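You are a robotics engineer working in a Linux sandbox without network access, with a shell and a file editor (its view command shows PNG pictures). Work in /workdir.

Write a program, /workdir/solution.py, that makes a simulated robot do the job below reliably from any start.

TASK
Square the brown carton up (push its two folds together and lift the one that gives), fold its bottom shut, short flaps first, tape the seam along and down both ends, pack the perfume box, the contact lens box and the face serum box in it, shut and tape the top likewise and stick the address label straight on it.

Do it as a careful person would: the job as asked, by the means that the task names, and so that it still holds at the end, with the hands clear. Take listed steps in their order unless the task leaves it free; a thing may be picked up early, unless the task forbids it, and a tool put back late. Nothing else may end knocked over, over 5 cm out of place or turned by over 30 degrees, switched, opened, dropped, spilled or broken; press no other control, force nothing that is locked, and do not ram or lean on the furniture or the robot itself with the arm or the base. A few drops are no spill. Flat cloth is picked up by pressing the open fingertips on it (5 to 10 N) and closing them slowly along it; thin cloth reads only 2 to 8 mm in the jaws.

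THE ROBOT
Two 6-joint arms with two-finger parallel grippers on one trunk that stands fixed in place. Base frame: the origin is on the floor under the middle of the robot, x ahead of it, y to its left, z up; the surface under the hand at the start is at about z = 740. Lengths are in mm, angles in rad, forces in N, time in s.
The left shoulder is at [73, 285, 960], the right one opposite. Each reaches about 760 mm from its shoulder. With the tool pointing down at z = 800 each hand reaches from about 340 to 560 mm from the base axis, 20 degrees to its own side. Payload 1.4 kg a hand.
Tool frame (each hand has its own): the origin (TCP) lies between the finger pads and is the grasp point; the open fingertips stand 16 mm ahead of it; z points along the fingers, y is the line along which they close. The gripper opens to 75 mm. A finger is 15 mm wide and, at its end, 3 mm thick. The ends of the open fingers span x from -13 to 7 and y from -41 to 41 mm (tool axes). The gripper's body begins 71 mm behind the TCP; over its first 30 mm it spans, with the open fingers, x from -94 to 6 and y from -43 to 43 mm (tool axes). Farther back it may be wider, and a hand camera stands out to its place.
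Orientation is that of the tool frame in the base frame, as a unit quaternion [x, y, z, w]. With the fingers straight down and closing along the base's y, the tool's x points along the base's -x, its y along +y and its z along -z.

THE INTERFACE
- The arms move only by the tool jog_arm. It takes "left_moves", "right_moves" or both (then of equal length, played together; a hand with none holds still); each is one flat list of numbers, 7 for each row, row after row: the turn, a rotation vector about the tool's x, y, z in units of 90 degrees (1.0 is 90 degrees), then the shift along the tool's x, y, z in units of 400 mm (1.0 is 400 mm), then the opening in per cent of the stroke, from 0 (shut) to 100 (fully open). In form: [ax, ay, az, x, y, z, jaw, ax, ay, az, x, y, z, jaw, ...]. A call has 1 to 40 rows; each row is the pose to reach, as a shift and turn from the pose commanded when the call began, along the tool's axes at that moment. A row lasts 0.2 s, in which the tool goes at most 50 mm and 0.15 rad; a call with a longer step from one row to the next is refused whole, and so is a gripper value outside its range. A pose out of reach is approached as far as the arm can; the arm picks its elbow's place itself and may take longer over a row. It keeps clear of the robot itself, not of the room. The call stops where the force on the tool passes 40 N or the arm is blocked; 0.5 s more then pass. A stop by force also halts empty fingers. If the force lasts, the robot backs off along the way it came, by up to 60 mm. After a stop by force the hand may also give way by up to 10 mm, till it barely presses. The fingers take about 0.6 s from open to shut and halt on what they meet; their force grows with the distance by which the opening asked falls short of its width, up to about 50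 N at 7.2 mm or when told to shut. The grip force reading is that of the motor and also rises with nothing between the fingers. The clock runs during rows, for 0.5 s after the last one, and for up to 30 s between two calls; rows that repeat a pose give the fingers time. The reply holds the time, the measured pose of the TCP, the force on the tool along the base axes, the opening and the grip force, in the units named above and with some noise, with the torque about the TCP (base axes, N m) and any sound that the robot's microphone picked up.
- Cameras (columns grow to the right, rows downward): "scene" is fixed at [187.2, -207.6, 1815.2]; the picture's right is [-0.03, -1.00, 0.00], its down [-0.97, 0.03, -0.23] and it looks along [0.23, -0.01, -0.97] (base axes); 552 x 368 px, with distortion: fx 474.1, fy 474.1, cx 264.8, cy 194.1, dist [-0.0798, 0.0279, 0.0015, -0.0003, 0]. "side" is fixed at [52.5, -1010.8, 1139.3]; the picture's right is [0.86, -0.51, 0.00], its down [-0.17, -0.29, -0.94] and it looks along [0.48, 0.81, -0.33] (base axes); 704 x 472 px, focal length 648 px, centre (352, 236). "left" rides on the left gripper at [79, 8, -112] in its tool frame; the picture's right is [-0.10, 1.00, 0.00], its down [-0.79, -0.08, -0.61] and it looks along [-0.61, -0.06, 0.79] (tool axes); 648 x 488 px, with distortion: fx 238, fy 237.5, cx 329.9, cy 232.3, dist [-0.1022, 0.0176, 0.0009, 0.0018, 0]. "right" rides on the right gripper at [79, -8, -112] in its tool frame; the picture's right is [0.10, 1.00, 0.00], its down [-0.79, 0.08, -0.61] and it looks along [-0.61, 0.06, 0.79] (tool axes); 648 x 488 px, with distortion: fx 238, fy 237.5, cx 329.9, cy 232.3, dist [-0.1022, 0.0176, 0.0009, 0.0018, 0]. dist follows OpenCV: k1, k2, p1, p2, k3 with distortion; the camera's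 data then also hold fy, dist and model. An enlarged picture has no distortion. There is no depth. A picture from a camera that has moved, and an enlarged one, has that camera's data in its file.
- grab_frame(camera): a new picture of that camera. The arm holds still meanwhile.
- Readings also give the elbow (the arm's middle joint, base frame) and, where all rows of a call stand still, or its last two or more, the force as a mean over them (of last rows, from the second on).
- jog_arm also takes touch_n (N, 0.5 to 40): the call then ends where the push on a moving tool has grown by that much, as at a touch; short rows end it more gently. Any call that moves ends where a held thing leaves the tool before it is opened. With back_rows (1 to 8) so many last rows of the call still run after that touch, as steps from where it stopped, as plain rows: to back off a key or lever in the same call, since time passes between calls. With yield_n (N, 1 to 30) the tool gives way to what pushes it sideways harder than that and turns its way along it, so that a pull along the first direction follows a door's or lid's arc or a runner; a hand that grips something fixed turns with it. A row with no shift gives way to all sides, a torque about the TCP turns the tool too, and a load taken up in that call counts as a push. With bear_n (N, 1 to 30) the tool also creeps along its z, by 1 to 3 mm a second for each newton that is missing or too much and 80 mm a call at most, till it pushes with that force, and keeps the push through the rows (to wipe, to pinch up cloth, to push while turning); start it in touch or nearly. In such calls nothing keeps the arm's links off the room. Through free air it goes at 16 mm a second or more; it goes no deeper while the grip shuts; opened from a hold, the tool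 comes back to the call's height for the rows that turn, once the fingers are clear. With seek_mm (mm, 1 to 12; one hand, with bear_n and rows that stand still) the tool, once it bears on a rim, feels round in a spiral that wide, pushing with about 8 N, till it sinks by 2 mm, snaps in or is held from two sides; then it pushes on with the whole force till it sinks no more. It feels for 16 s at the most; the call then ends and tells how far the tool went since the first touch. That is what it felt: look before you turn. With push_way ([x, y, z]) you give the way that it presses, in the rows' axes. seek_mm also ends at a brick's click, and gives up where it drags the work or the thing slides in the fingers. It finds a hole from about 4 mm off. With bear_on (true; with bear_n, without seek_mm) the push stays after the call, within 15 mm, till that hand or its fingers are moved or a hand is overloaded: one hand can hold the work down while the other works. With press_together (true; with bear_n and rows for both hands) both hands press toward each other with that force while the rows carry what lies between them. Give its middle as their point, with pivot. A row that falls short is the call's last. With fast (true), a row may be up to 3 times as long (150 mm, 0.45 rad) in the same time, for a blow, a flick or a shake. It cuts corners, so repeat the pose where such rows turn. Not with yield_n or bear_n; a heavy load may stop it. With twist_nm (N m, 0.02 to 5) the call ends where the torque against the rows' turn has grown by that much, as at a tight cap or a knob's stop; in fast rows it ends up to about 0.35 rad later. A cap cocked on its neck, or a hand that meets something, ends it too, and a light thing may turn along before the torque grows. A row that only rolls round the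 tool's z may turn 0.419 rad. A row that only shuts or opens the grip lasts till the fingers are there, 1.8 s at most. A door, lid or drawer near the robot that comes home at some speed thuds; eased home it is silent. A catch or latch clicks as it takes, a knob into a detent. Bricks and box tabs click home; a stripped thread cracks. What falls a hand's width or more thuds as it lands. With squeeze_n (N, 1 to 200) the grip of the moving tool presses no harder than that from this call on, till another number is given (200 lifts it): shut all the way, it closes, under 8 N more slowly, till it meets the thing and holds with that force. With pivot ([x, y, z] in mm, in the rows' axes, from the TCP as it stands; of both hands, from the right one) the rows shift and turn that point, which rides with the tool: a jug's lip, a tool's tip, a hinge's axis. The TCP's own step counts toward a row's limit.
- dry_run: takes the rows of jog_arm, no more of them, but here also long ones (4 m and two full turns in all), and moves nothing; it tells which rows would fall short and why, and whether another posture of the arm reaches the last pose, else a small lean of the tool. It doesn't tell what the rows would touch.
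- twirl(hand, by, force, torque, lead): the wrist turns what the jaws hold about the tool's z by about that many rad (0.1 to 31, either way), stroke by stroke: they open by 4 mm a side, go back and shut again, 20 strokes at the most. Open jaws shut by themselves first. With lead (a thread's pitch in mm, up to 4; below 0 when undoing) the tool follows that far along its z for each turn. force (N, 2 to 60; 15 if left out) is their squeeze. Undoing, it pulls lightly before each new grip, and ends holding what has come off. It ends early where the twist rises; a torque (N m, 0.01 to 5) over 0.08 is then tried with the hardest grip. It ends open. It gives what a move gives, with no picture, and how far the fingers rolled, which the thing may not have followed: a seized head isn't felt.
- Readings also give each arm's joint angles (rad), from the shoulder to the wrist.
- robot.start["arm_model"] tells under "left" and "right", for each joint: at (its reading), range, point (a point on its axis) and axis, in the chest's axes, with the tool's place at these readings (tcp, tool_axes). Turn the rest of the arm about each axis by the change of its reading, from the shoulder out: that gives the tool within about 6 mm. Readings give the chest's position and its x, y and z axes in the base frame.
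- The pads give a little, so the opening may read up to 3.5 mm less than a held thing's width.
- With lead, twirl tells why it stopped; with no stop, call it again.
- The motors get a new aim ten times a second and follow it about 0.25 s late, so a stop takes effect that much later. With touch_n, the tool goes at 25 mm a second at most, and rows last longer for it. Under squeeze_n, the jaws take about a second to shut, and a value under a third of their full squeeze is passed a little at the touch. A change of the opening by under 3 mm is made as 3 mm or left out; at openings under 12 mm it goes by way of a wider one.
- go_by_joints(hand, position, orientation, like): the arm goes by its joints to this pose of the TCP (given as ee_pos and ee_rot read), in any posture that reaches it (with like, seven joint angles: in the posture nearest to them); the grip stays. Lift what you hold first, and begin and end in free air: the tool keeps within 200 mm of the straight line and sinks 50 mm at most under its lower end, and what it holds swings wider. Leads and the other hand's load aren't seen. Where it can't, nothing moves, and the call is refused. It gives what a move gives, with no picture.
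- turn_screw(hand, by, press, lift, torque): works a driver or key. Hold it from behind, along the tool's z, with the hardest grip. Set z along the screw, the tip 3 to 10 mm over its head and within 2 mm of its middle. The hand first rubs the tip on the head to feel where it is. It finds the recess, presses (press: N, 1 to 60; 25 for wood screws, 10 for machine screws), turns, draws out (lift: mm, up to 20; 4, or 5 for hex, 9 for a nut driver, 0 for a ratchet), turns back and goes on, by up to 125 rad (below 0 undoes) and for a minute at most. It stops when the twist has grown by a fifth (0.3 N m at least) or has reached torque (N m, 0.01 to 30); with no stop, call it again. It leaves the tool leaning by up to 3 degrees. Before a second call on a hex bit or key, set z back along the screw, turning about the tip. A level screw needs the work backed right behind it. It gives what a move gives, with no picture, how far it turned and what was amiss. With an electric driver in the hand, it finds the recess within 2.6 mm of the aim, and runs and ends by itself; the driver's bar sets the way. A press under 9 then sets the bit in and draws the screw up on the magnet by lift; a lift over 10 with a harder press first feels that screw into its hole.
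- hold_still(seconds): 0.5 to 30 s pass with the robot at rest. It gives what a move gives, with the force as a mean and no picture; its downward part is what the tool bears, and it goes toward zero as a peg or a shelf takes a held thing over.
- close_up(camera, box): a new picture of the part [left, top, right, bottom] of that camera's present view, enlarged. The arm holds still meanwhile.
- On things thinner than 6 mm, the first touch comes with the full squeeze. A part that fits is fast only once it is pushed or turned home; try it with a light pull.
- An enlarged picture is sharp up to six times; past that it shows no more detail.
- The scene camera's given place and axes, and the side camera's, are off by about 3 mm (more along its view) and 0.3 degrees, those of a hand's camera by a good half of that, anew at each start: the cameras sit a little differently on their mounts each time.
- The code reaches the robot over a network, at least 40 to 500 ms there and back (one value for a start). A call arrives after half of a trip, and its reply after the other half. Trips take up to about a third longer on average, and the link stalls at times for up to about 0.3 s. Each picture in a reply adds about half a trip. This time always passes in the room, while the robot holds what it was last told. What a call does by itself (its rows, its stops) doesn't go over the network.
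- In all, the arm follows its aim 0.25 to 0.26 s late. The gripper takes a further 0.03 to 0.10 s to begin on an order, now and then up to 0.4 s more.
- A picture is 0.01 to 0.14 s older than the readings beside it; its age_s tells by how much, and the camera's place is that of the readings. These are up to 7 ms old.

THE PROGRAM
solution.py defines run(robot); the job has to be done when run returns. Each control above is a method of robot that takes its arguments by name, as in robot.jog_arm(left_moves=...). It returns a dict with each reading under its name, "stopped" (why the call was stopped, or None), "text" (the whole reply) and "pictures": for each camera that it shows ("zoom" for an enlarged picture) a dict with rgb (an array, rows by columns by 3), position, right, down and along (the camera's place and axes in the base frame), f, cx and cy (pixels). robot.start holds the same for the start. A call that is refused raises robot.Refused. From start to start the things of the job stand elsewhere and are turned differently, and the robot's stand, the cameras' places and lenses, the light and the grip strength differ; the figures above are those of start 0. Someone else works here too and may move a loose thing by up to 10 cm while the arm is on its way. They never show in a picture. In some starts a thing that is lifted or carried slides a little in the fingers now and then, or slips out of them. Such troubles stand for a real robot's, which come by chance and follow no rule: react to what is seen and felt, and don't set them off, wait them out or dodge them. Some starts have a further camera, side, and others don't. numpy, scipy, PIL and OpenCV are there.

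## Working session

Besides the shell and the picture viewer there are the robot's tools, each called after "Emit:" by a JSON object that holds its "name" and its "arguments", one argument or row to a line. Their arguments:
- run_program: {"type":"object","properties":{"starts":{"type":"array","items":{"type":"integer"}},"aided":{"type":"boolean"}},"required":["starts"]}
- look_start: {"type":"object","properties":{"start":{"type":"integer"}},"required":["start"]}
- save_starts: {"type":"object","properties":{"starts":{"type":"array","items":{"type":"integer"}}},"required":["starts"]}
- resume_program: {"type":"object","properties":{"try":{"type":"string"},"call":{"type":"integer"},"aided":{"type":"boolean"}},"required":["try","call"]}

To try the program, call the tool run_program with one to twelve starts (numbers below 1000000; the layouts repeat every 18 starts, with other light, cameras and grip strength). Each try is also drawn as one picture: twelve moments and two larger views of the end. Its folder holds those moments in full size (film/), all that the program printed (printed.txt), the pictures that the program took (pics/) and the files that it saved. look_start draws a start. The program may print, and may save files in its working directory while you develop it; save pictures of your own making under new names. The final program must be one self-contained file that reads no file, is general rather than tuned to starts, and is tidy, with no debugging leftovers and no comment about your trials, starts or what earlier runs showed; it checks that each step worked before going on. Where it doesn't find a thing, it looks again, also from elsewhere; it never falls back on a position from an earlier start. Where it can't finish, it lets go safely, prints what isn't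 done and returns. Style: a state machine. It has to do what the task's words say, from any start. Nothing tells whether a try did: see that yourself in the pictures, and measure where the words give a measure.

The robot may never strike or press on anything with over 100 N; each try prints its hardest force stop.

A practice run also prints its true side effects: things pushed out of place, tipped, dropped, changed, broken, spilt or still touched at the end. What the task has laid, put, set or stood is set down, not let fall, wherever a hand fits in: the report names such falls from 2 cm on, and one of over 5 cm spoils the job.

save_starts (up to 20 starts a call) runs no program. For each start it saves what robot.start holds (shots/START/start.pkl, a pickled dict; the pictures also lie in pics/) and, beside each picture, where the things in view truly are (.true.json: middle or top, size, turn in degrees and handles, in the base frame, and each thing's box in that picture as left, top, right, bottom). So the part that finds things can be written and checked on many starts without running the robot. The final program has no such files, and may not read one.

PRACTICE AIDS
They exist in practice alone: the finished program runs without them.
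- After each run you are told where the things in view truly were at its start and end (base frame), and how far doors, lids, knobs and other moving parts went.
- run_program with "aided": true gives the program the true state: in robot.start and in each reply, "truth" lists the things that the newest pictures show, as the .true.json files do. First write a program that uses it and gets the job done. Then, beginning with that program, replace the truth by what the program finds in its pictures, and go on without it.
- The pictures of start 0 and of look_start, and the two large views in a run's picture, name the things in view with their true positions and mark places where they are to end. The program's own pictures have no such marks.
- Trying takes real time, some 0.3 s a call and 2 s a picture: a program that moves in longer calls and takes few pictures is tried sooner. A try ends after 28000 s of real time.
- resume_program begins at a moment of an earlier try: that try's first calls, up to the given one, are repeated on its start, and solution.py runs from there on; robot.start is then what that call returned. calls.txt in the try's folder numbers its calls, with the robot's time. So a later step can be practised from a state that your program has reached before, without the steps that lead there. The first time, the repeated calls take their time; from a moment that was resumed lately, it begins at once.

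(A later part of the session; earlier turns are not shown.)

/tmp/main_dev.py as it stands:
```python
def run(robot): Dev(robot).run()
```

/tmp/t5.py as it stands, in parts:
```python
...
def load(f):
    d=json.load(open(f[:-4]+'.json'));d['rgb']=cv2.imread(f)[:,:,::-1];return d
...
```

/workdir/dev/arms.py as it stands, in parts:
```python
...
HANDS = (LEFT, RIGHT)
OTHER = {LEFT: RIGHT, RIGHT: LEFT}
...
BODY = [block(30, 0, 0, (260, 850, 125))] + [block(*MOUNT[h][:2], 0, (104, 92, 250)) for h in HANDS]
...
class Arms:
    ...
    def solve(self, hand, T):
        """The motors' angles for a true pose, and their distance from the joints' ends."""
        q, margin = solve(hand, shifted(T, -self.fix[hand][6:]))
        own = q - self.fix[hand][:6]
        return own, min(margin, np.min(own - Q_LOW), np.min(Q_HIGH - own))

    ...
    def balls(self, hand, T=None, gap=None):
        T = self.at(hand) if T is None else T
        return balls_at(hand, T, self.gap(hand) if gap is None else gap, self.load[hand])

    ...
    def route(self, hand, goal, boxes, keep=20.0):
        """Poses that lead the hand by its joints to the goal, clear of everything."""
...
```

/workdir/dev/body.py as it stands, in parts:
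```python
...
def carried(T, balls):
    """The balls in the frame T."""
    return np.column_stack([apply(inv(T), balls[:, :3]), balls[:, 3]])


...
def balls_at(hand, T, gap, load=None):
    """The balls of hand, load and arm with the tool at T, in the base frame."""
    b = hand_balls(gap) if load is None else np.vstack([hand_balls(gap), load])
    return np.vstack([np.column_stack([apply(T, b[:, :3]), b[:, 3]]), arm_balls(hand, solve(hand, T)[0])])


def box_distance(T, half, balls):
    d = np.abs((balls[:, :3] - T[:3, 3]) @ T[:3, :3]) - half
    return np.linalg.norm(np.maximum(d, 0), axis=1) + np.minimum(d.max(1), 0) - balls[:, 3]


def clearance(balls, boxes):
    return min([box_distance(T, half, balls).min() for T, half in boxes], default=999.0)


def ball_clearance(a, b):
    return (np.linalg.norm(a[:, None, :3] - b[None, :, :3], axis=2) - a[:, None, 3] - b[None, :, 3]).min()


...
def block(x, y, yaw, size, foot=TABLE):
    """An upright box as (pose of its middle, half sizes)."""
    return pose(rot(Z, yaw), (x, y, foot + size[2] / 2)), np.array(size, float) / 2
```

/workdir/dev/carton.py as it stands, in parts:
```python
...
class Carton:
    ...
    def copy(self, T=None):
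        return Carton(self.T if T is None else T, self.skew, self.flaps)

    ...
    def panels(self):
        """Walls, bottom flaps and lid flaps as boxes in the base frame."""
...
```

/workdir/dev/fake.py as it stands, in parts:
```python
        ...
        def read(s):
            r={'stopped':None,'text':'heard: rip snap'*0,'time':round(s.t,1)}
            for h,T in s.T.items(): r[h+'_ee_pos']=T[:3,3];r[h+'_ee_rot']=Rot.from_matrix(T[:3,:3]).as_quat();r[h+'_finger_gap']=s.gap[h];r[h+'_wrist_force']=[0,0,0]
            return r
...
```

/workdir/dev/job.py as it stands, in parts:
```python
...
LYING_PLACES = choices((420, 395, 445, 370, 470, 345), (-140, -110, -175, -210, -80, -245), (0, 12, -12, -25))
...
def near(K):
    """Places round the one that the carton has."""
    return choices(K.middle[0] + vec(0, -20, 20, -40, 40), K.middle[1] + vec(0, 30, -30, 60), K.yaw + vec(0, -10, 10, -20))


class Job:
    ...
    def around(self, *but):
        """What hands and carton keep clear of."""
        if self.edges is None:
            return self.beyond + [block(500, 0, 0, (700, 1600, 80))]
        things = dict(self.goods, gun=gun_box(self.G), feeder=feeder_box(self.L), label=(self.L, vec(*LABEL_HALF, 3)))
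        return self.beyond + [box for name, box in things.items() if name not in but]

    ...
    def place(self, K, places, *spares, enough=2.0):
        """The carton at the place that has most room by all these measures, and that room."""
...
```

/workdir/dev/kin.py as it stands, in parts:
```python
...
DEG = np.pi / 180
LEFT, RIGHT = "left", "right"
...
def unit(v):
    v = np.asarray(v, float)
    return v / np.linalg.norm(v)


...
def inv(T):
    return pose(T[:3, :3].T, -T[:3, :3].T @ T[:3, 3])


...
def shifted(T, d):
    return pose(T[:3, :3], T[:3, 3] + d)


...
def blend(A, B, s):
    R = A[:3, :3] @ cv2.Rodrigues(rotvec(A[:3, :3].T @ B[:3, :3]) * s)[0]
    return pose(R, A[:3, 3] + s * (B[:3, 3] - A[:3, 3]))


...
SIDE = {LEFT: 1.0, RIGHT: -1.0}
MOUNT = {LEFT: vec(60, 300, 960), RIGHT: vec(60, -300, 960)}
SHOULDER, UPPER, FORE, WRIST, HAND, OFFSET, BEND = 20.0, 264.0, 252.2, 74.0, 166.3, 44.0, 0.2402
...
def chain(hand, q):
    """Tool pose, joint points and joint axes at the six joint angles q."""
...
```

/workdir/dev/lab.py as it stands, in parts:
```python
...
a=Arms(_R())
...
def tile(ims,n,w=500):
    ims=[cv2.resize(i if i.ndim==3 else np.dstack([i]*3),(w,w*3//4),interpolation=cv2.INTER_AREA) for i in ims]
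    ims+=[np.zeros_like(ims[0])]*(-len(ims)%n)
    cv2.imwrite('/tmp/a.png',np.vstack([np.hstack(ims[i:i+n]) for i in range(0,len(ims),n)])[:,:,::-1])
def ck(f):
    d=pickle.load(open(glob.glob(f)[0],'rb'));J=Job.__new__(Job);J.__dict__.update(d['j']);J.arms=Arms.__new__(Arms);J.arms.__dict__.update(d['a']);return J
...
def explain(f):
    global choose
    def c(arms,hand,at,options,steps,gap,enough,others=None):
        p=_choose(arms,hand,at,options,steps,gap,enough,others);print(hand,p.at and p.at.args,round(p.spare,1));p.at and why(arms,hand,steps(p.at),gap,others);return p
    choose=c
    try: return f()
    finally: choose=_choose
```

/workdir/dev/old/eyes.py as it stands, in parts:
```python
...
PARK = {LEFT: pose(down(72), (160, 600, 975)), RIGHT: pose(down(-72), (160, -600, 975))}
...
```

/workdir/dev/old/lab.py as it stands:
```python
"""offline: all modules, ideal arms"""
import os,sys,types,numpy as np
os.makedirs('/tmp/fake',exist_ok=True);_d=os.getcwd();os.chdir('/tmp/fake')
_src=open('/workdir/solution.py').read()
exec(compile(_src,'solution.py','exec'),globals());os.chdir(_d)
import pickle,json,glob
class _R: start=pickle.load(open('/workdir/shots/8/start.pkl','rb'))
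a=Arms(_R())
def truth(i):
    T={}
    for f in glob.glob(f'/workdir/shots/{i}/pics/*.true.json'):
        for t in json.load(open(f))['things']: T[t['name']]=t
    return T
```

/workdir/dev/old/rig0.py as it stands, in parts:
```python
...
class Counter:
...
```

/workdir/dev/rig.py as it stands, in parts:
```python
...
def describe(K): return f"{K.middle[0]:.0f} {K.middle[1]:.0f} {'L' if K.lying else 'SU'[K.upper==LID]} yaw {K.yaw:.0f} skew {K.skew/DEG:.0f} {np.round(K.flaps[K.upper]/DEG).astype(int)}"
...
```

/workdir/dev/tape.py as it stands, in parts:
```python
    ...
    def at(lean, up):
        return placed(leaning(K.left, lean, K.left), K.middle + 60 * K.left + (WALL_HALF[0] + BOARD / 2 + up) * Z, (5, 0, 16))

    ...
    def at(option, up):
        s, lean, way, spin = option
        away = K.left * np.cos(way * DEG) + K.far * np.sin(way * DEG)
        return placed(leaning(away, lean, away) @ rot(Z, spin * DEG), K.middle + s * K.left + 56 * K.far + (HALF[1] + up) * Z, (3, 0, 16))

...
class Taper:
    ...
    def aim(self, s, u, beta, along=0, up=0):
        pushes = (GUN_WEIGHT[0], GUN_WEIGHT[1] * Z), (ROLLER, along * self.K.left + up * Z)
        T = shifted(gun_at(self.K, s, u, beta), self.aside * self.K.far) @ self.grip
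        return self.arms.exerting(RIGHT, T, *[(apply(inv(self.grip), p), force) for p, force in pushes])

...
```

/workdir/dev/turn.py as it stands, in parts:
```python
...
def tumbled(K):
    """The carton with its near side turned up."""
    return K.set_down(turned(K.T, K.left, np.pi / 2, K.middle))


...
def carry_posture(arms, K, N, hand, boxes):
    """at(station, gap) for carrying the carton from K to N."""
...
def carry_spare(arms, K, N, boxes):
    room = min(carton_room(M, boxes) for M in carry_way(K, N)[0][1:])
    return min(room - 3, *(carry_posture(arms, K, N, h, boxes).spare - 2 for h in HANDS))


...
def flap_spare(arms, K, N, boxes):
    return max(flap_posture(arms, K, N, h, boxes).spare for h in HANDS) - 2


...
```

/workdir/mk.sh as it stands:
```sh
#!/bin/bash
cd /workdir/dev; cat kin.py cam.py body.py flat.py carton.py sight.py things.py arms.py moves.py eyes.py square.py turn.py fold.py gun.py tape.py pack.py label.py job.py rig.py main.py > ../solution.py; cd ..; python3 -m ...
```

Emit:
{"name": "run_program", "arguments": {
  "starts": [1,3],
  "aided": true
}}

```text
start 1: the program ran to its end; ended at 342 s after 1058 calls; force stops 0; side effects: none; picture: runs/084_start1/film.png
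truly, at the start (base frame, mm): brown carton middle [529.0, -151.0, 742.0], turned -72.0 degrees; perfume box middle [381.0, 36.0, 758.0], turned -178.0 degrees; brown carton inside top [486.0, -165.0, 818.0], turned -72.0 degrees; contact lens box middle [420.0, 220.0, 753.0], turned 142.0 degrees; face serum box middle [490.0, 38.0, 757.0], turned 33.0 degrees; address label middle [618.0, 68.0, 815.0], turned -68.0 degrees; brown carton left bottom flap middle [439.0, -149.0, 748.0], turned to 0.0 degrees (shut 90.0, open 0.0); brown carton front bottom flap middle [444.0, -179.0, 742.0], turned to 0.0 degrees (shut 90.0, open 0.0); brown carton left wall middle [520.0, -123.0, 748.0], turned to 2.0 degrees (shut 90.0, open 0.0); brown carton back bottom flap middle [490.0, -321.0, 751.0], turned to 0.0 degrees (shut 90.0, open 0.0); brown carton right bottom flap middle [503.0, -349.0, 744.0], turned to -0.0 degrees (shut 90.0, open 0.0); brown carton left top flap middle [601.0, -97.0, 748.0], turned to 0.0 degrees (shut 90.0, open 0.0); brown carton back wall middle [575.0, -294.0, 751.0], turned to 178.0 degrees (shut 90.0, open 0.0); brown carton front top flap middle [613.0, -124.0, 742.0], turned to 0.0 degrees (shut 90.0, open 0.0); brown carton right wall middle [584.0, -323.0, 744.0], turned to 2.0 degrees (shut 90.0, open 0.0); brown carton back top flap middle [659.0, -267.0, 751.0], turned to 0.0 degrees (shut 90.0, open 0.0)
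truly, at the end (base frame, mm): brown carton middle [529.0, -151.0, 742.0], turned -72.0 degrees; perfume box middle [381.0, 36.0, 758.0], turned -178.0 degrees; brown carton inside top [486.0, -165.0, 818.0], turned -72.0 degrees; contact lens box middle [420.0, 220.0, 753.0], turned 142.0 degrees; face serum box middle [490.0, 38.0, 757.0], turned 33.0 degrees; address label middle [618.0, 68.0, 815.0], turned -68.0 degrees
truly, parts that move: brown carton left bottom flap turns from 90 (shut) to 0 (open) degrees: 0 at the start, 0 to 0 on the way, 0 at the end; brown carton front bottom flap turns from 90 (shut) to 0 (open) degrees: 0 at the start, 0 to 0 on the way, 0 at the end; brown carton left wall turns from 90 (shut) to 0 (open) degrees: 2 at the start, 2 to 2 on the way, 2 at the end; brown carton back bottom flap turns from 90 (shut) to 0 (open) degrees: 0 at the start, 0 to 0 on the way, 0 at the end; brown carton right bottom flap turns from 90 (shut) to 0 (open) degrees: -0 at the start, -0 to -0 on the way, -0 at the end; brown carton left top flap turns from 90 (shut) to 0 (open) degrees: 0 at the start, 0 to 0 on the way, 0 at the end; brown carton back wall turns from 90 (shut) to 0 (open) degrees: 178 at the start, 178 to 178 on the way, 178 at the end; brown carton front top flap turns from 90 (shut) to 0 (open) degrees: 0 at the start, 0 to 0 on the way, 0 at the end
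988

start 3: the program ran to its end; ended at 397 s after 1058 calls; force stops 0; side effects: none; picture: runs/084_start3/film.png
truly, at the start (base frame, mm): brown carton middle [489.0, -87.0, 742.0], turned -63.0 degrees; perfume box middle [467.0, 170.0, 758.0], turned 47.0 degrees; brown carton inside top [449.0, -108.0, 818.0], turned -63.0 degrees; contact lens box middle [400.0, 319.0, 753.0], turned -66.0 degrees; face serum box middle [590.0, 282.0, 757.0], turned 6.0 degrees; address label middle [602.0, 121.0, 815.0], turned -67.0 degrees; brown carton left bottom flap middle [400.0, -99.0, 748.0], turned to 0.0 degrees (shut 90.0, open 0.0); brown carton front bottom flap middle [410.0, -128.0, 742.0], turned to 0.0 degrees (shut 90.0, open 0.0); brown carton left wall middle [475.0, -60.0, 748.0], turned to 2.0 degrees (shut 90.0, open 0.0); brown carton back bottom flap middle [479.0, -261.0, 751.0], turned to 0.0 degrees (shut 90.0, open 0.0); brown carton left top flap middle [550.0, -21.0, 748.0], turned to 0.0 degrees (shut 90.0, open 0.0); brown carton right bottom flap middle [496.0, -286.0, 744.0], turned to -0.0 degrees (shut 90.0, open 0.0); brown carton front top flap middle [568.0, -46.0, 742.0], turned to 0.0 degrees (shut 90.0, open 0.0); brown carton back wall middle [558.0, -220.0, 751.0], turned to 178.0 degrees (shut 90.0, open 0.0); brown carton right wall middle [572.0, -247.0, 744.0], turned to 2.0 degrees (shut 90.0, open 0.0); brown carton back top flap middle [637.0, -179.0, 751.0], turned to 0.0 degrees (shut 90.0, open 0.0)
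truly, at the end (base frame, mm): brown carton middle [489.0, -87.0, 742.0], turned -63.0 degrees; perfume box middle [467.0, 170.0, 758.0], turned 47.0 degrees; brown carton inside top [449.0, -108.0, 818.0], turned -63.0 degrees; contact lens box middle [400.0, 319.0, 753.0], turned -66.0 degrees; face serum box middle [590.0, 282.0, 757.0], turned 6.0 degrees; address label middle [602.0, 121.0, 815.0], turned -67.0 degrees
truly, parts that move: brown carton left bottom flap turns from 90 (shut) to 0 (open) degrees: 0 at the start, 0 to 0 on the way, 0 at the end; brown carton front bottom flap turns from 90 (shut) to 0 (open) degrees: 0 at the start, 0 to 0 on the way, 0 at the end; brown carton left wall turns from 90 (shut) to 0 (open) degrees: 2 at the start, 2 to 2 on the way, 2 at the end; brown carton back bottom flap turns from 90 (shut) to 0 (open) degrees: 0 at the start, 0 to 0 on the way, 0 at the end; brown carton left top flap turns from 90 (shut) to 0 (open) degrees: 0 at the start, 0 to 0 on the way, 0 at the end; brown carton right bottom flap turns from 90 (shut) to 0 (open) degrees: -0 at the start, -0 to -0 on the way, -0 at the end; brown carton front top flap turns from 90 (shut) to 0 (open) degrees: 0 at the start, 0 to 0 on the way, 0 at the end; brown carton back wall turns from 90 (shut) to 0 (open) degrees: 178 at the start, 178 to 178 on the way, 178 at the end
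988
```

```bash
cd /workdir; cp /tmp/main_dev.py dev/main.py; ./mk.sh; cat > /tmp/dry.py <<'E'
exec(open('/workdir/dev/lab.py').read())
import re
D=[d for s in (1,3) for d in pickle.load(open(f'/workdir/runs/084_start{s}/dry.pkl','rb'))]
S=[]
for d in D:
    m=re.search(r"\(row (\d+): ([^;]*); short by ([\d.]+) mm and ([\d.]+) rad",d['text'])
    d['why']=m.group(2)[:40] if m else d['text'][:30];d['row']=int(m.group(1)) if m else 0
    if m and d['row']>1 and 'meet' in d['why'] and float(m.group(3))<9:
        w=d['way'];i=d['row']-1;d['T']=shifted(w[i],-float(m.group(3))*unit(w[1][:3,3]-w[0][:3,3]));S.append(d)
E
cat > /tmp/x.py <<'E'
exec(open('/tmp/dry.py').read())
print(Counter((d['kind'],d['why'],d['row']==1) for d in D).most_common(12),len(S))
print([re.search(r'short by [^;]*',d['text']).group(0)[9:] for d in D if d['row']>1][:20])
R=[]
for d in S:
    b=balls_at(d['hand'],d['T'],d['gap'])
    if 'body' in d['why']:
        M=np.array([box_distance(*x,b) for x in BODY]);i,j=np.unravel_index(M.argmin(),M.shape);R.append((i,j%17 if j<34 else j,M.min()))
for k in sorted({r[:2] for r in R}):
    v=[r[2] for r in R if r[:2]==k]
    if len(v)>3: print(k[0],k[1],len(v),np.percentile(v,(0,25,50,75,100)).round())
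v=[ball_clearance(balls_at(d['hand'],d['T'],d['gap']),balls_at(OTHER[d['hand']],d['other'],d['ogap'])) for d in S if 'other' in d['why']];print(len(v),np.percentile(v,(0,5,25,50,75,95,100)).round())
E
python3 /tmp/x.py
```

```text
[(('body', "the arm would meet the robot's body", False), 1008), (('arm', 'the arm would meet the other arm', False), 776), (('arm', 'every row is in reach', False), 133), (('arm', 'joint 6 at its end (1 is at the shoulder', True), 19), (('body', 'every row is in reach', False), 17), (('body', 'the arm would meet the other arm', False), 11), (('arm', 'joint 4 at its end (1 is at the shoulder', True), 8), (('body', 'joint 4 at its end (1 is at the shoulder', True), 4)] 1350
['10.0 mm and 0.0 rad', '4.0 mm and 0.0 rad', '10.0 mm and 0.0 rad', '6.0 mm and 0.0 rad', '6.0 mm and 0.0 rad', '7.0 mm and 0.0 rad', '4.0 mm and 0.0 rad', '3.0 mm and 0.0 rad', '6.0 mm and 0.0 rad', '8.0 mm and 0.0 rad', '10.0 mm and 0.0 rad', '8.0 mm and 0.0 rad', '3.0 mm and 0.0 rad', '5.0 mm and 0.0 rad', '4.0 mm and 0.0 rad', '7.0 mm and 0.0 rad', '9.0 mm and 0.0 rad', '5.0 mm and 0.0 rad', '4.0 mm and 0.0 rad', '6.0 mm and 0.0 rad']
0 0 27 [-6. -4. -3.  6. 22.]
0 1 9 [-5. -5. -4.  1.  3.]
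0 2 6 [-10.  -4.   1.   3.   5.]
0 4 4 [0. 1. 1. 2. 2.]
0 5 10 [-5. -1.  1.  3.  5.]
0 7 8 [-6. -3. -2. -0.  2.]
0 8 21 [-1.  2.  3.  4.  6.]
0 10 4 [-3. -2. -1.  0.  1.]
0 11 38 [-7.  1.  3.  5.  8.]
0 16 18 [-10.  -2.   4.   7.  12.]
0 34 16 [-12.  -3.  -1.   4.   7.]
0 36 25 [-29.  -3.   1.   3.  10.]
0 37 4 [-4. -4. -3.  1.  8.]
0 40 6 [-26.  -9.  -2.  -0.   3.]
0 42 5 [-15.  -8.  -4.   3.   6.]
0 43 40 [-22.   1.   4.   6.  24.]
0 45 47 [-19.   1.   3.   5.  12.]
0 47 6 [-20.  -7.  -5.  -2.   4.]
0 48 8 [-7. -6. -5. -3. -1.]
0 49 41 [-9. -1.  4.  8. 10.]
0 55 277 [-30. -10.  -5.  -2.   7.]
0 58 80 [-1.  4.  7.  9. 13.]
0 62 5 [-12.  -9.  -3.  -1.   3.]
0 63 9 [-12.   3.   5.   6.   8.]
1 55 4 [-22. -17. -14. -12.  -8.]
595 [-30. -24. -15.  -8.   8.  26. 241.]
```

```bash
cd /workdir; cat >> /tmp/dry.py <<'E'
S=[d for d in D if d['row']>1 and 'meet' in d['why']]
for d in S: w=d['way'];i=d['row']-1;d['T']=blend(w[i-1],w[i],.5)
SB=[d for d in S if 'body' in d['why']];SA=[d for d in S if 'other' in d['why'] and d['kind']=='arm']
NA=[d for d in D if d['row']==0 and 'every' in d['why']]
G=np.r_[np.arange(17),np.arange(17),17+np.arange(30)]
E
cat > /tmp/x.py <<'E'
exec(open('/tmp/dry.py').read())
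from scipy.optimize import least_squares
B=np.array([balls_at(d['hand'],d['T'],d['gap']) for d in SB]);print(B.shape)
def cl(x,B):
    body=[block(30,0,0,(260+2*x[0],850,125+x[1]))]+[block(*MOUNT[h][:2],0,(104+2*x[2],92+2*x[2],250)) for h in HANDS]
    b=B.reshape(-1,4).copy();b[:,3]+=np.tile(x[3:][G],len(B))
    return np.min([box_distance(*k,b) for k in body],0).reshape(len(B),-1)
r=least_squares(lambda x:np.r_[cl(x,B).min(1),.3*x[3:],.05*x[:3]],np.zeros(50),loss='soft_l1',f_scale=3)
x=r.x;c=cl(x,B);print(x[:3],x[3:20].round(),x[20:42].round(),x[42:].round());print(np.percentile(c.min(1),(0,1,5,25,50,75,95,99,100)).round(1))
for i in np.argsort(c.min(1))[[0,1,2,3,4,5,-6,-5,-4,-3,-2,-1]]: j=c[i].argmin();print(round(c[i].min()),j,B[i,j].round(),SB[i]['hand'],SB[i]['T'][:3,2].round(2),SB[i]['gap'])
print(Counter(G[c.argmin(1)]).most_common())
A=np.array([balls_at(d['hand'],d['T'],d['gap']) for d in SA]);O=np.array([balls_at(OTHER[d['hand']],d['other'],d['ogap']) for d in SA])
M=np.linalg.norm(A[:,:,None,:3]-O[:,None,:,:3],axis=3)-A[:,:,None,3]-O[:,None,:,3]
c=M.min((1,2));print(np.percentile(c,(0,1,5,25,50,75,95,99,100)).round(1))
def ca(x): g=x[G];return (M-g[None,:,None]-g[None,None,:]).reshape(len(M),-1)
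r=least_squares(lambda x:np.r_[ca(x).min(1),.3*x],np.zeros(47),loss='soft_l1',f_scale=3);x=r.x;print(x[:17].round(),x[17:39].round(),x[39:].round());c=ca(x)
print(np.percentile(c.min(1),(0,1,5,25,50,75,95,99,100)).round(1))
for i in np.argsort(c.min(1))[[0,1,2,3,-9,-8,-7,-6,-5,-4,-3,-2,-1]]: print(round(c[i].min()),divmod(c[i].argmin(),64),SA[i]['row'],end='; ')
E
python3 /tmp/x.py 2>&1 | sed 's/np.int64//g'
```

```text
(1008, 64, 4)
[ 3.1 -3.9 -6. ] [-1. -1. -3. -5. -4. -2. -2. -2. -1. -1. -0. -1. -6.  3.  2.  3. -0.] [ -5.   2.  -5.  -5.   0. -11.  -5.  -0. -11.  -2.  -1.  -2. -17.  -6.  -6.  -2. -11.  -3.  -2.  -0.  -4. -10.] [ -4.  -0.   2.  -0. -20. -19. -15. -16.]
[-27.8 -16.9  -8.5  -2.6  -0.1   2.6   7.3  11.8  28.1]
-28 36 [144. 390. 760.  13.] left [ 0.5 -0.8 -0.3] 0
-24 55 [ 152. -102.  762.   23.] left [ 0.8 -0.2 -0.5] 45
-24 43 [ 150. -170.  757.   13.] left [ 0.  -0.1 -1. ] 45
-24 45 [150. 310. 765.  13.] left [-0.2 -0.4 -0.9] 0
-24 40 [147. 202. 756.  13.] left [-0.3 -0.7 -0.6] 45
-20 55 [157. -24. 765.  23.] right [ 0.3  0.8 -0.6] 45
13 55 [ 107. -367.  890.   23.] right [ 0.5 -0.2 -0.9] 45
14 45 [ 79. -52. 887.  13.] right [ 0.8  0.  -0.6] 0
17 36 [130. 253. 977.  13.] right [ 0.3  0.9 -0.2] 0
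18 17 [156.  -0. 880.   2.] left [ 0.8 -0.2 -0.6] 45
27 17 [110. 118. 889.   2.] right [ 0.3  0.8 -0.5] 0
28 33 [  59. -111.  895.    6.] left [ 0.7 -0.  -0.7] 0
[((38), 336), ((41), 150), ((28), 61), ((11), 60), ((32), 58), ((0), 49), ((26), 45), ((19), 37), ((8), 30), ((16), 24), ((17), 21), ((1), 20), ((5), 14), ((15), 9), ((2), 8), ((14), 8), ((39), 8), ((30), 8), ((7), 8), ((4), 6), ((23), 5), ((31), 5), ((13), 5), ((35), 4), ((20), 4), ((10), 4), ((25), 3), ((37), 3), ((6), 3), ((27), 2), ((33), 2), ((3), 2), ((18), 2), ((12), 1), ((9), 1), ((45), 1), ((43), 1)]
[-30.2 -29.1 -25.1 -16.6  -9.    4.6  21.1  28.2  35.2]
[ -2.  -7.  -0.  -4.  -7.  -5.  -4.  -3.  -4.  -7.  -1.  -4.  -9.  -7.  -3.  -2. -18.] [ -9. -11.  -7.  -8. -12.  -9. -10. -11.  -7.  -6.  -8.  -9. -24. -19.  -8.   9. -14.  -4.  -2.  -8.  -7. -16.] [  9.  -1.  15.   9. -24. -38. -29. -13.]
[-24.6 -17.9  -9.   -3.5  -0.2   3.8  14.8  22.7  30.4]
-25 ((56), (58)) 21; -24 ((58), (58)) 16; -24 ((58), (58)) 17; -24 ((58), (58)) 14; 22 ((55), (56)) 15; 24 ((56), (45)) 15; 24 ((43), (27)) 16; 25 ((37), (56)) 15; 27 ((42), (56)) 18; 29 ((45), (56)) 8; 30 ((55), (56)) 15; 30 ((56), (55)) 18; 30 ((32), (56)) 16; 
```

```bash
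cd /workdir; cat > /tmp/x.py <<'E'
exec(open('/workdir/dev/lab.py').read())
def show(a,hand,way):
    for T in way:
        b=a.balls(hand,T,0);r=carried(T@inv(chain(hand,a.solve(hand,T)[0])[0]),b);M=np.array([box_distance(*x,r) for x in BODY]);i,j=np.unravel_index(M.argmin(),M.shape)
        Mt=np.array([box_distance(*x,b) for x in BODY])
        print(round(M.min()),i,j,r[j].round(),'true',round(Mt.min()),T[:3,3].round(),T[:3,2].round(1),(a.solve(hand,T)[0]/DEG).round())
for s in (53,38):
    J=ck(sorted(glob.glob(f'/workdir/runs/083_start{s}/turn_over_*.ck'))[0]);a=J.arms;K=J.K;boxes=J.around();print(s,describe(K),a.fix[LEFT][:6]/DEG,a.fix[LEFT][6:])
    N,room=J.place(tumbled(K), LYING_PLACES + near(K), lambda N: carry_spare(a, K, N, boxes),lambda N: flap_spare(a, N, tumbled(N), boxes));print(describe(N),room)
    p=explain(lambda:carry_posture(a,K,N,LEFT,boxes))
    show(a,LEFT,[a.aim(LEFT)]+a.route(LEFT,p.at(0,22) if s==53 else PARK[LEFT],boxes+K.panels(),12)[:14:2])
E
python3 /tmp/x.py; sed -n 484,492p runs/083_start53/calls.txt; grep -n "turn_over n=" runs/083_start53/log.txt; awk '/^def tail_taped/,/^$/' dev/tape.py; awk '/def go_looking/,/^$/' dev/eyes.py
```

```text
53 382 -138 S yaw 45 skew 90 [90 90 90 90] [-0.2  0.4 -1.3 -3.4 -2.8  1.7] [-12.2  14.   -5.2]
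420 -210 L yaw 0 skew 90 [0 0 0 0] 5.87759187354842
left ((42, 0),) 8
  0 reach 29 j5 avoid 22(box10,ball17) touch 141(box0,ball0) own 32 
  1 reach 73 j3 avoid 22(box10,ball17) touch 136(box0,ball0) own 167 
  2 reach 30 j5 avoid 157(box2,ball45) touch 17(box3,ball9) own 46 
  3 reach 83 j5 avoid 164(box6,ball16) touch 17(box3,ball9) own 115 
  4 reach 63 j3 avoid 68(box5,ball7) touch 17(box3,ball9) own 168 
  5 reach 30 j5 avoid - touch 216(box0,ball1) own 108 
  6 reach 101 j4 avoid - touch 202(box0,ball0) own 151 
484 882.5 s jog_arm
485 888.4 s jog_arm
486 888.5 s grab_frame
487 892.5 s jog_arm
488 894.2 s jog_arm
489 895.5 s jog_arm
490 896.4 s jog_arm
491 897.9 s jog_arm
492 903.8 s jog_arm
140:turn_over n=486 t=888 cpu=64
162:turn_over n=503 t=911 cpu=68
186:turn_over n=519 t=953 cpu=72
202:turn_over n=530 t=994 cpu=84
def tail_taped(arms, eyes, K, hand, boxes):
    """The share of tape, as the hand's camera sees it, on the upper part of the end wall on its side."""
    own = SIDE[hand] * K.left
    wall = pose(frame(own, -Z), K.middle + HALF[0] * own + HALF[1] * Z)
    eyes.go_looking(hand, wall[:3, 3] - 20 * Z, -own - 0.8 * Z, (200, 240, 170), boxes)
    view = eyes.look(hand)
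    keep(view, "tail")
    return shows(view, view.mask(TAPE), face(wall, 6, 30, -16, 16, 0))[0]
    def go_looking(self, hand, point, way, distances, boxes):
        """Takes the hand to where its camera sees a point, looking about that way."""
        arms, others = self.arms, self.arms.balls(OTHER[hand])
        tilts = [np.eye(3)] + [rot(axis, a * DEG) for a in (15, 30) for axis in (-Y, X, -X, Y)]
        for tilt, distance, yaw in choices(tilts, distances, sorted(range(-180, 180, 20), key=abs)):
            sight = tilt @ unit(way)
            T = pose(frame(sight, rot(Z, yaw * DEG + 0.01) @ -Y) @ rot(X, -0.3), point - sight * distance) @ inv(self.mount[hand])
            if arms.solve(hand, T)[1] > 0.1 and arms.room(hand, T, boxes, others, STROKE) > 25:
                arms.grip(hand, STROKE, squeeze_n=200)
                return arms.travel(hand, T, boxes, guarded=False)
        raise Trouble(f"the {hand} camera can't get a view")
Traceback (most recent call last):
  File "/tmp/x.py", line 11, in <module>
    show(a,LEFT,[a.aim(LEFT)]+a.route(LEFT,p.at(0,22) if s==53 else PARK[LEFT],boxes+K.panels(),12)[:14:2])
                              ~~~~~~~^^^^^^^^^^^^^^^^^^^^^^^^^^^^^^^^^^^^^^^^^^^^^^^^^^^^^^^^^^^^^^
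  File "solution.py", line 1015, in route
    raise Trouble(f"no room for the {hand} hand there")
Trouble: no room for the left hand there
```

```bash
cd /workdir; sed -i "s/    p=explain(lambda:carry_posture(a,K,N,LEFT,boxes))/    p=carry_posture(a,K,N,LEFT,boxes);a.reading=dict(a.reading);a.reading['left_finger_gap']=0 if s==53 else 75;print('at',a.raw(LEFT)[:3,3],a.sent[LEFT][:3,3],a.joints(LEFT)\/DEG,a.reading['left_elbow'],chain(LEFT,a.joints(LEFT))[1][2])/" /tmp/x.py; python3 /tmp/x.py
```

```text
53 382 -138 S yaw 45 skew 90 [90 90 90 90] [-0.2  0.4 -1.3 -3.4 -2.8  1.7] [-12.2  14.   -5.2]
420 -210 L yaw 0 skew 90 [0 0 0 0] 5.87759187354842
at [233.3 -24.5 967.3] [233.4 -24.2 968.5] [ 86.7   9.6 120.6  23.  142.8 -56.3] [64.0, 235.9, 1220.0] [  63.7  236.  1220.3]
78 0 43 [124. -59. 956.  13.] true 81 [219. -27. 963.] [ 0.8 -0.3 -0.5] [ 87.   9. 121.  23. 143. -57.]
83 0 43 [118. -61. 961.  13.] true 86 [213. -28. 968.] [ 0.8 -0.3 -0.6] [ 88.   9. 119.  26. 143. -55.]
95 0 43 [107. -63. 973.  13.] true 97 [201. -30. 979.] [ 0.8 -0.3 -0.6] [ 90.   9. 116.  31. 144. -52.]
107 0 43 [ 95. -63. 985.  13.] true 109 [189. -30. 991.] [ 0.8 -0.3 -0.6] [ 92.   9. 113.  37. 145. -49.]
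120 0 43 [ 84. -63. 998.  13.] true 122 [ 177.  -30. 1003.] [ 0.8 -0.3 -0.6] [ 94.   9. 110.  43. 146. -46.]
133 0 43 [  72.  -62. 1011.   13.] true 134 [ 165.  -28. 1016.] [ 0.8 -0.3 -0.6] [ 96.   9. 107.  48. 147. -43.]
138 0 43 [  70.  -64. 1016.   13.] true 139 [ 161.  -26. 1016.] [ 0.8 -0.3 -0.6] [ 96.   8. 106.  50. 146. -38.]
134 0 43 [  77.  -70. 1012.   13.] true 127 [ 166.  -25. 1003.] [ 0.8 -0.3 -0.6] [ 95.   9. 108.  48. 145. -33.]
38 391 -139 S yaw 51 skew 90 [90 90 90 90] [ 0.2 -0.   0.1 -0.8  0.4 -2.9] [-7.7 -1.  -1.8]
420 -140 L yaw -0 skew 90 [0 0 0 0] -10.419270372874914
at [222.3 -33.9 953.1] [224.9 -34.  957.8] [ 89.4  13.6 121.6  17.5 146.9 -53.1] [61.0, 218.0, 1217.0] [  60.9  218.  1216.6]
68 0 43 [116. -72. 946.  13.] true 66 [217. -37. 959.] [ 0.8 -0.2 -0.5] [ 88.  13. 120.  21. 145. -53.]
69 0 43 [133. -70. 947.  13.] true 67 [233. -30. 958.] [ 0.8 -0.2 -0.5] [ 86.  13. 119.  22. 144. -52.]
71 0 43 [167. -65. 949.  13.] true 69 [262. -14. 955.] [ 0.8 -0.1 -0.6] [ 80.  13. 118.  24. 142. -50.]
82 0 43 [200. -56. 951.  13.] true 77 [289.   5. 952.] [ 0.8 -0.1 -0.6] [ 74.  13. 116.  26. 140. -48.]
102 0 43 [233. -44. 954.  13.] true 95 [315.  27. 950.] [ 0.8  0.  -0.6] [ 69.  14. 115.  28. 138. -45.]
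126 0 43 [264. -29. 957.  13.] true 118 [338.  51. 948.] [ 0.8  0.1 -0.6] [ 63.  14. 114.  31. 136. -43.]
151 0 43 [294. -11. 959.  13.] true 143 [358.  77. 946.] [ 0.7  0.2 -0.7] [ 57.  14. 112.  33. 134. -41.]
171 0 34 [310.  85. 973.  13.] true 166 [376. 105. 944.] [ 0.7  0.2 -0.7] [ 52.  14. 111.  35. 132. -39.]
```

```bash
cd /workdir; python3 - <<'E'
import cv2,numpy as np,glob
fs=[sorted(glob.glob(f'/workdir/shots/{i}/pics/*scene.png'))[0] for i in (5,2,13,16)]
ims=[cv2.resize(cv2.imread(f),(552,368)) for f in fs]
cv2.imwrite('/tmp/a.png',np.vstack([np.hstack(ims[:2]),np.hstack(ims[2:])]))
E
cat > /tmp/x.py <<'E'
exec(open('/tmp/dry.py').read())
for d in SB:
    b=balls_at(d['hand'],d['T'],d['gap']);c=clearance(b,BODY)
    if c>9.5: print(round(c),d['hand'][0],b[56:60,:3].round().astype(int).tolist(),b[55,:3].round())
print(len([1 for d in D for T in d['way'][:d['row']-1] if np.hypot(*(balls_at(d['hand'],T,0)[56:59,:2]-(30,0)).T).min()<90]))
E
python3 /tmp/x.py | sort -rn | head -14
```

```text
249
24 l [[-2, -118, 995], [0, -107, 1034], [3, -82, 1074], [37, 142, 1184]] [ 101.   19. 1033.]
22 r [[101, -5, 1042], [96, -44, 1048], [89, -91, 1043], [65, -265, 1224]] [ -7.  21. 930.]
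13 l [[21, -51, 1023], [24, -29, 1058], [28, 6, 1089], [51, 222, 1217]] [ 61. 108. 948.]
12 r [[285, -20, 891], [260, -52, 893], [231, -88, 881], [200, -126, 1128]] [303.   9. 724.]
11 r [[285, -64, 864], [258, -92, 875], [225, -127, 875], [215, -137, 1126]] [305. -59. 700.]
11 r [[219, 229, 844], [211, 203, 875], [200, 165, 900], [139, -39, 1036]] [295.  85. 855.]
11 l [[225, 6, 765], [222, 11, 805], [213, 28, 848], [182, 83, 1092]] [217. 164. 844.]
10 r [[229, 92, 804], [223, 77, 841], [211, 49, 878], [158, -72, 1092]] [232. -78. 757.]
10 r [[228, -41, 827], [218, -56, 863], [200, -83, 898], [173, -126, 1146]] [ 220. -210.  785.]
10 r [[225, 40, 787], [222, 32, 827], [212, 12, 869], [167, -80, 1099]] [170. -24. 666.]
10 l [[264, -50, 922], [246, -18, 939], [222, 22, 946], [156, 136, 1162]] [323.  -1. 779.]
10 l [[231, 44, 832], [219, 62, 867], [199, 91, 899], [174, 128, 1147]] [210. 219. 830.]
10 l [[178, 554, 792], [190, 581, 820], [200, 603, 860], [163, 523, 1097]] [201. 470. 950.]
```

View /tmp/a.png

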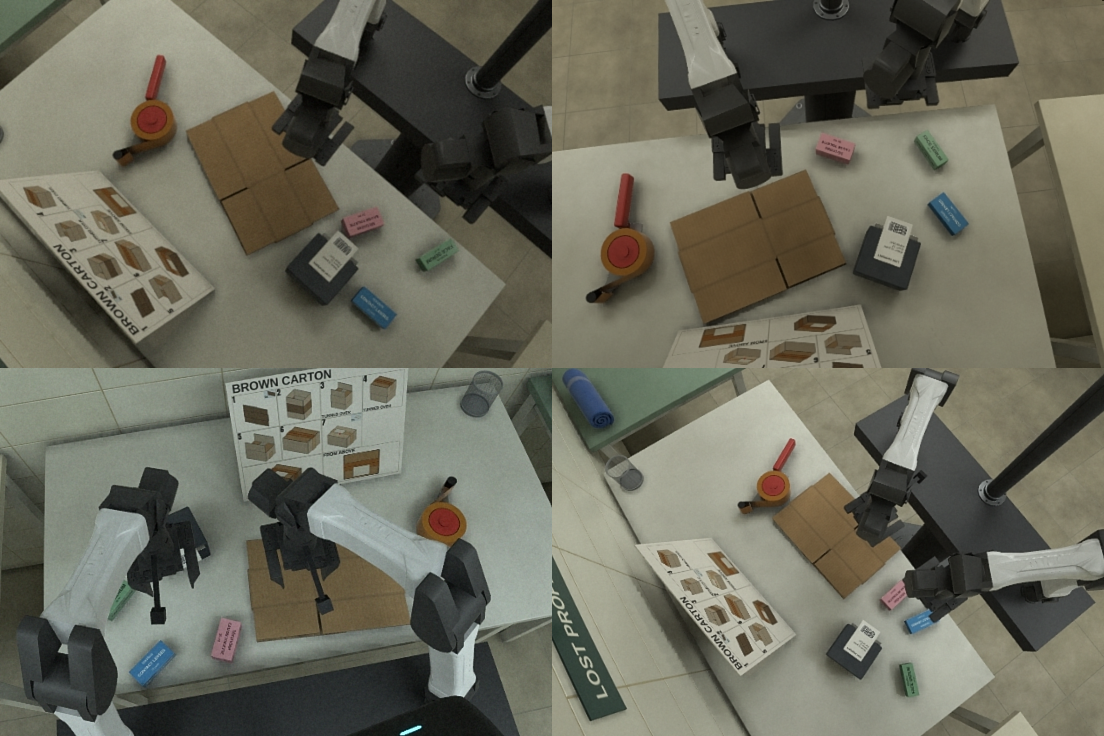

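```bash
cd /workdir; cat > /tmp/x.py <<'E'
exec(open('/tmp/dry.py').read())
from scipy.optimize import least_squares
def frames(hand,T):
    _,p,ax=chain(hand,solve(hand,T)[0]);s=SIDE[hand];away=s*ax[4];n=s*ax[3];w=unit(p[4]-p[3]);f=unit(p[3]-p[2]);z=T[:3,2]
    return np.array([np.column_stack([w,away,n,p[4]]),np.column_stack([f,np.cross(f,ax[3]),n,p[3]]),np.column_stack([z,away,s*np.cross(z,away),p[4]])])
print(np.linalg.norm(np.diff(chain(LEFT,np.zeros(6)+.5)[1],axis=0),axis=1),HAND,OFFSET)
def pack(h,T,g): return balls_at(h,T,g)[:56],frames(h,T)
SB=[d for d in SB if balls_at(d['hand'],d['T'],d['gap'])[:,2].min()>775 and clearance(balls_at(d['hand'],d['T'],d['gap']),BODY)<12.5]
NA=[d for d in NA if d['kind']=='arm']
for d in NA: d['T']=d['way'][-1]
HA,FA=map(np.array,zip(*[pack(d['hand'],d['T'],d['gap']) for d in SA+NA]));HO,FO=map(np.array,zip(*[pack(OTHER[d['hand']],d['other'],d['ogap']) for d in SA+NA]))
HB,FB=map(np.array,zip(*[pack(d['hand'],d['T'],d['gap']) for d in SB]))
L=np.array([0,0,0,0,0,0,1,1,1,1,1,1,2])
P0=np.array([(0,46,0,30),(10,60,0,25),(-10,60,0,25),(-25,30,0,30),(-61,0,18,32),(-61,0,-18,32),(-45,0,0,28),(-90,0,0,26),(-135,0,0,26),(-180,0,0,26),(-220,0,0,28),(-255,0,0,36),(0,0,0,28)],float)
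n=len(L);GH=G[:56]
def balls(H,F,x):
    P=x[:4*n].reshape(n,4);c=np.einsum('snij,nj->sni',F[:,L],np.c_[P[:,:3],np.ones(n)]);H=H.copy();H[:,:,3]+=x[4*n:4*n+39][GH]
    return np.concatenate([H,np.concatenate([c,np.broadcast_to(P[None,:,3:],(len(F),n,1))],2)],1)
def body(x,b): return box_distance(*block(30,0,0,(260+2*x[-3],850,125+x[-2])),b.reshape(-1,4)).reshape(b.shape[:2])
x0=np.r_[P0.ravel(),np.zeros(39),0,0,0];x=x0.copy();k=len(SA);r_=np.arange(len(HA))[:,None]
for it in range(7):
    A,O=balls(HA,FA,x),balls(HO,FO,x);M=(np.linalg.norm(A[:,:,None,:3]-O[:,None,:,:3],axis=3)-A[:,:,None,3]-O[:,None,:,3]).reshape(len(A),-1)
    I,Jx=np.divmod(np.argsort(M,1)[:,:25],A.shape[1])
    def res(x,full=False):
        A,O=balls(HA,FA,x)[r_,I],balls(HO,FO,x)[r_,Jx];c=(np.linalg.norm(A[...,:3]-O[...,:3],axis=2)-A[...,3]-O[...,3]).min(1)-x[-1];cb=body(x,balls(HB,FB,x)).min(1)
        return (c,cb) if full else np.r_[c[:k],np.minimum(c[k:],0),cb,.12*(x-x0)[:4*n],.6*x[4*n:-3],.05*x[-3:]]
    x=least_squares(res,x,loss='soft_l1',f_scale=4,max_nfev=12).x
c,cb=res(x,1);print(x[:4*n].reshape(n,4).round().astype(int).tolist());print(x[4*n:4*n+17].round(),x[4*n+17:-3].round(),x[-3:])
for v in (c[:k],c[k:],cb): print(np.percentile(v,(0,1,5,25,50,75,95,99,100)).round(1))
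E
time OMP_NUM_THREADS=2 python3 /tmp/x.py
```

```text
[ 20.  264.  252.2  74.    0. ] 166.3 44.0
[[5, 42, 2, 37], [10, 72, 0, 36], [-17, 62, 8, 46], [-27, 30, -10, 28], [-93, -7, 11, 47], [-65, 8, -4, 52], [-41, -2, -11, 29], [-83, 19, -11, 27], [-117, 0, -19, 11], [-180, 1, 1, 25], [-220, 0, 0, 28], [-255, 0, 0, 36], [0, 0, 0, 28]]
[ 4.  5.  5. -0.  1.  4.  2.  4.  3.  0.  6.  3. -8. -2.  5.  8. -0.] [ -1.  -8.   1.  -1.  -6.  -8.  -4.  -7.  -5.   3.  -1.   3. -22. -17.   4.   7.  -7.   2.  -3.   1.   2.  -6.] [ -1.1  -8.2 -15.3]
[-11.7  -8.5  -6.3  -2.2   0.2   2.8   9.4  14.6  20. ]
[-13.8 -11.3  -9.   -3.1  -0.3   1.3   4.4   7.7  14.5]
[-17.6 -11.9  -5.8  -2.2  -0.1   2.3   8.2  17.8  46.8]
real	0m25.365s
user	0m26.291s
sys	0m3.553s
```

```bash
cd /workdir; cat > /tmp/x.py <<'E'
exec(open('/tmp/dry.py').read())
def model(extra,fore):
    def arm_balls(hand,q):
        _,p,axes=chain(hand,q);away=SIDE[hand]*axes[4];w=unit(p[4]-p[3])
        return np.array([np.r_[p[4]+a*away+b*w,r] for a,b,r in extra]+[np.r_[p[3],42]]+[np.r_[p[2]+s*(p[3]-p[2]),r] for s,r in zip((0,.2,.4,.6,.8),fore)])
    return arm_balls
for extra,fore in ((((46,0,34),(30,-37,32)),[42]*5),(((38,0,32),(66,-4,36),(30,-37,32)),[42]*5),(((38,0,32),(66,-4,38),(30,-37,32)),[42,34,32,32,34]),(((38,0,32),(70,5,33),(62,-17,38)),[42,34,32,32,34])):
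    arm_balls=model(extra,fore)
    v=[ball_clearance(balls_at(d['hand'],d['T'],d['gap']),balls_at(OTHER[d['hand']],d['other'],d['ogap'])) for d in SA];print(np.percentile(v,(0,5,25,50,75,95,99,100)).round(),end=' ')
    v=[clearance(balls_at(d['hand'],d['T'],d['gap']),BODY) for d in SB];print(np.percentile(v,(5,25,50,75,95,99)).round())
E
python3 /tmp/x.py
```

```text
[-30. -25. -17.  -9.   5.  21.  28.  35.] [-16.  -8.  -3.   2.   7.  10.]
[-30. -25. -17. -10.  -2.   8.  12.  21.] [-16.  -8.  -3.   2.   7.  10.]
[-30. -25. -17. -10.  -3.   6.  11.  21.] [-16.  -8.  -3.   2.   7.  10.]
[-30. -25. -17. -10.  -4.   6.  10.  21.] [-16.  -8.  -3.   2.   7.  10.]
```

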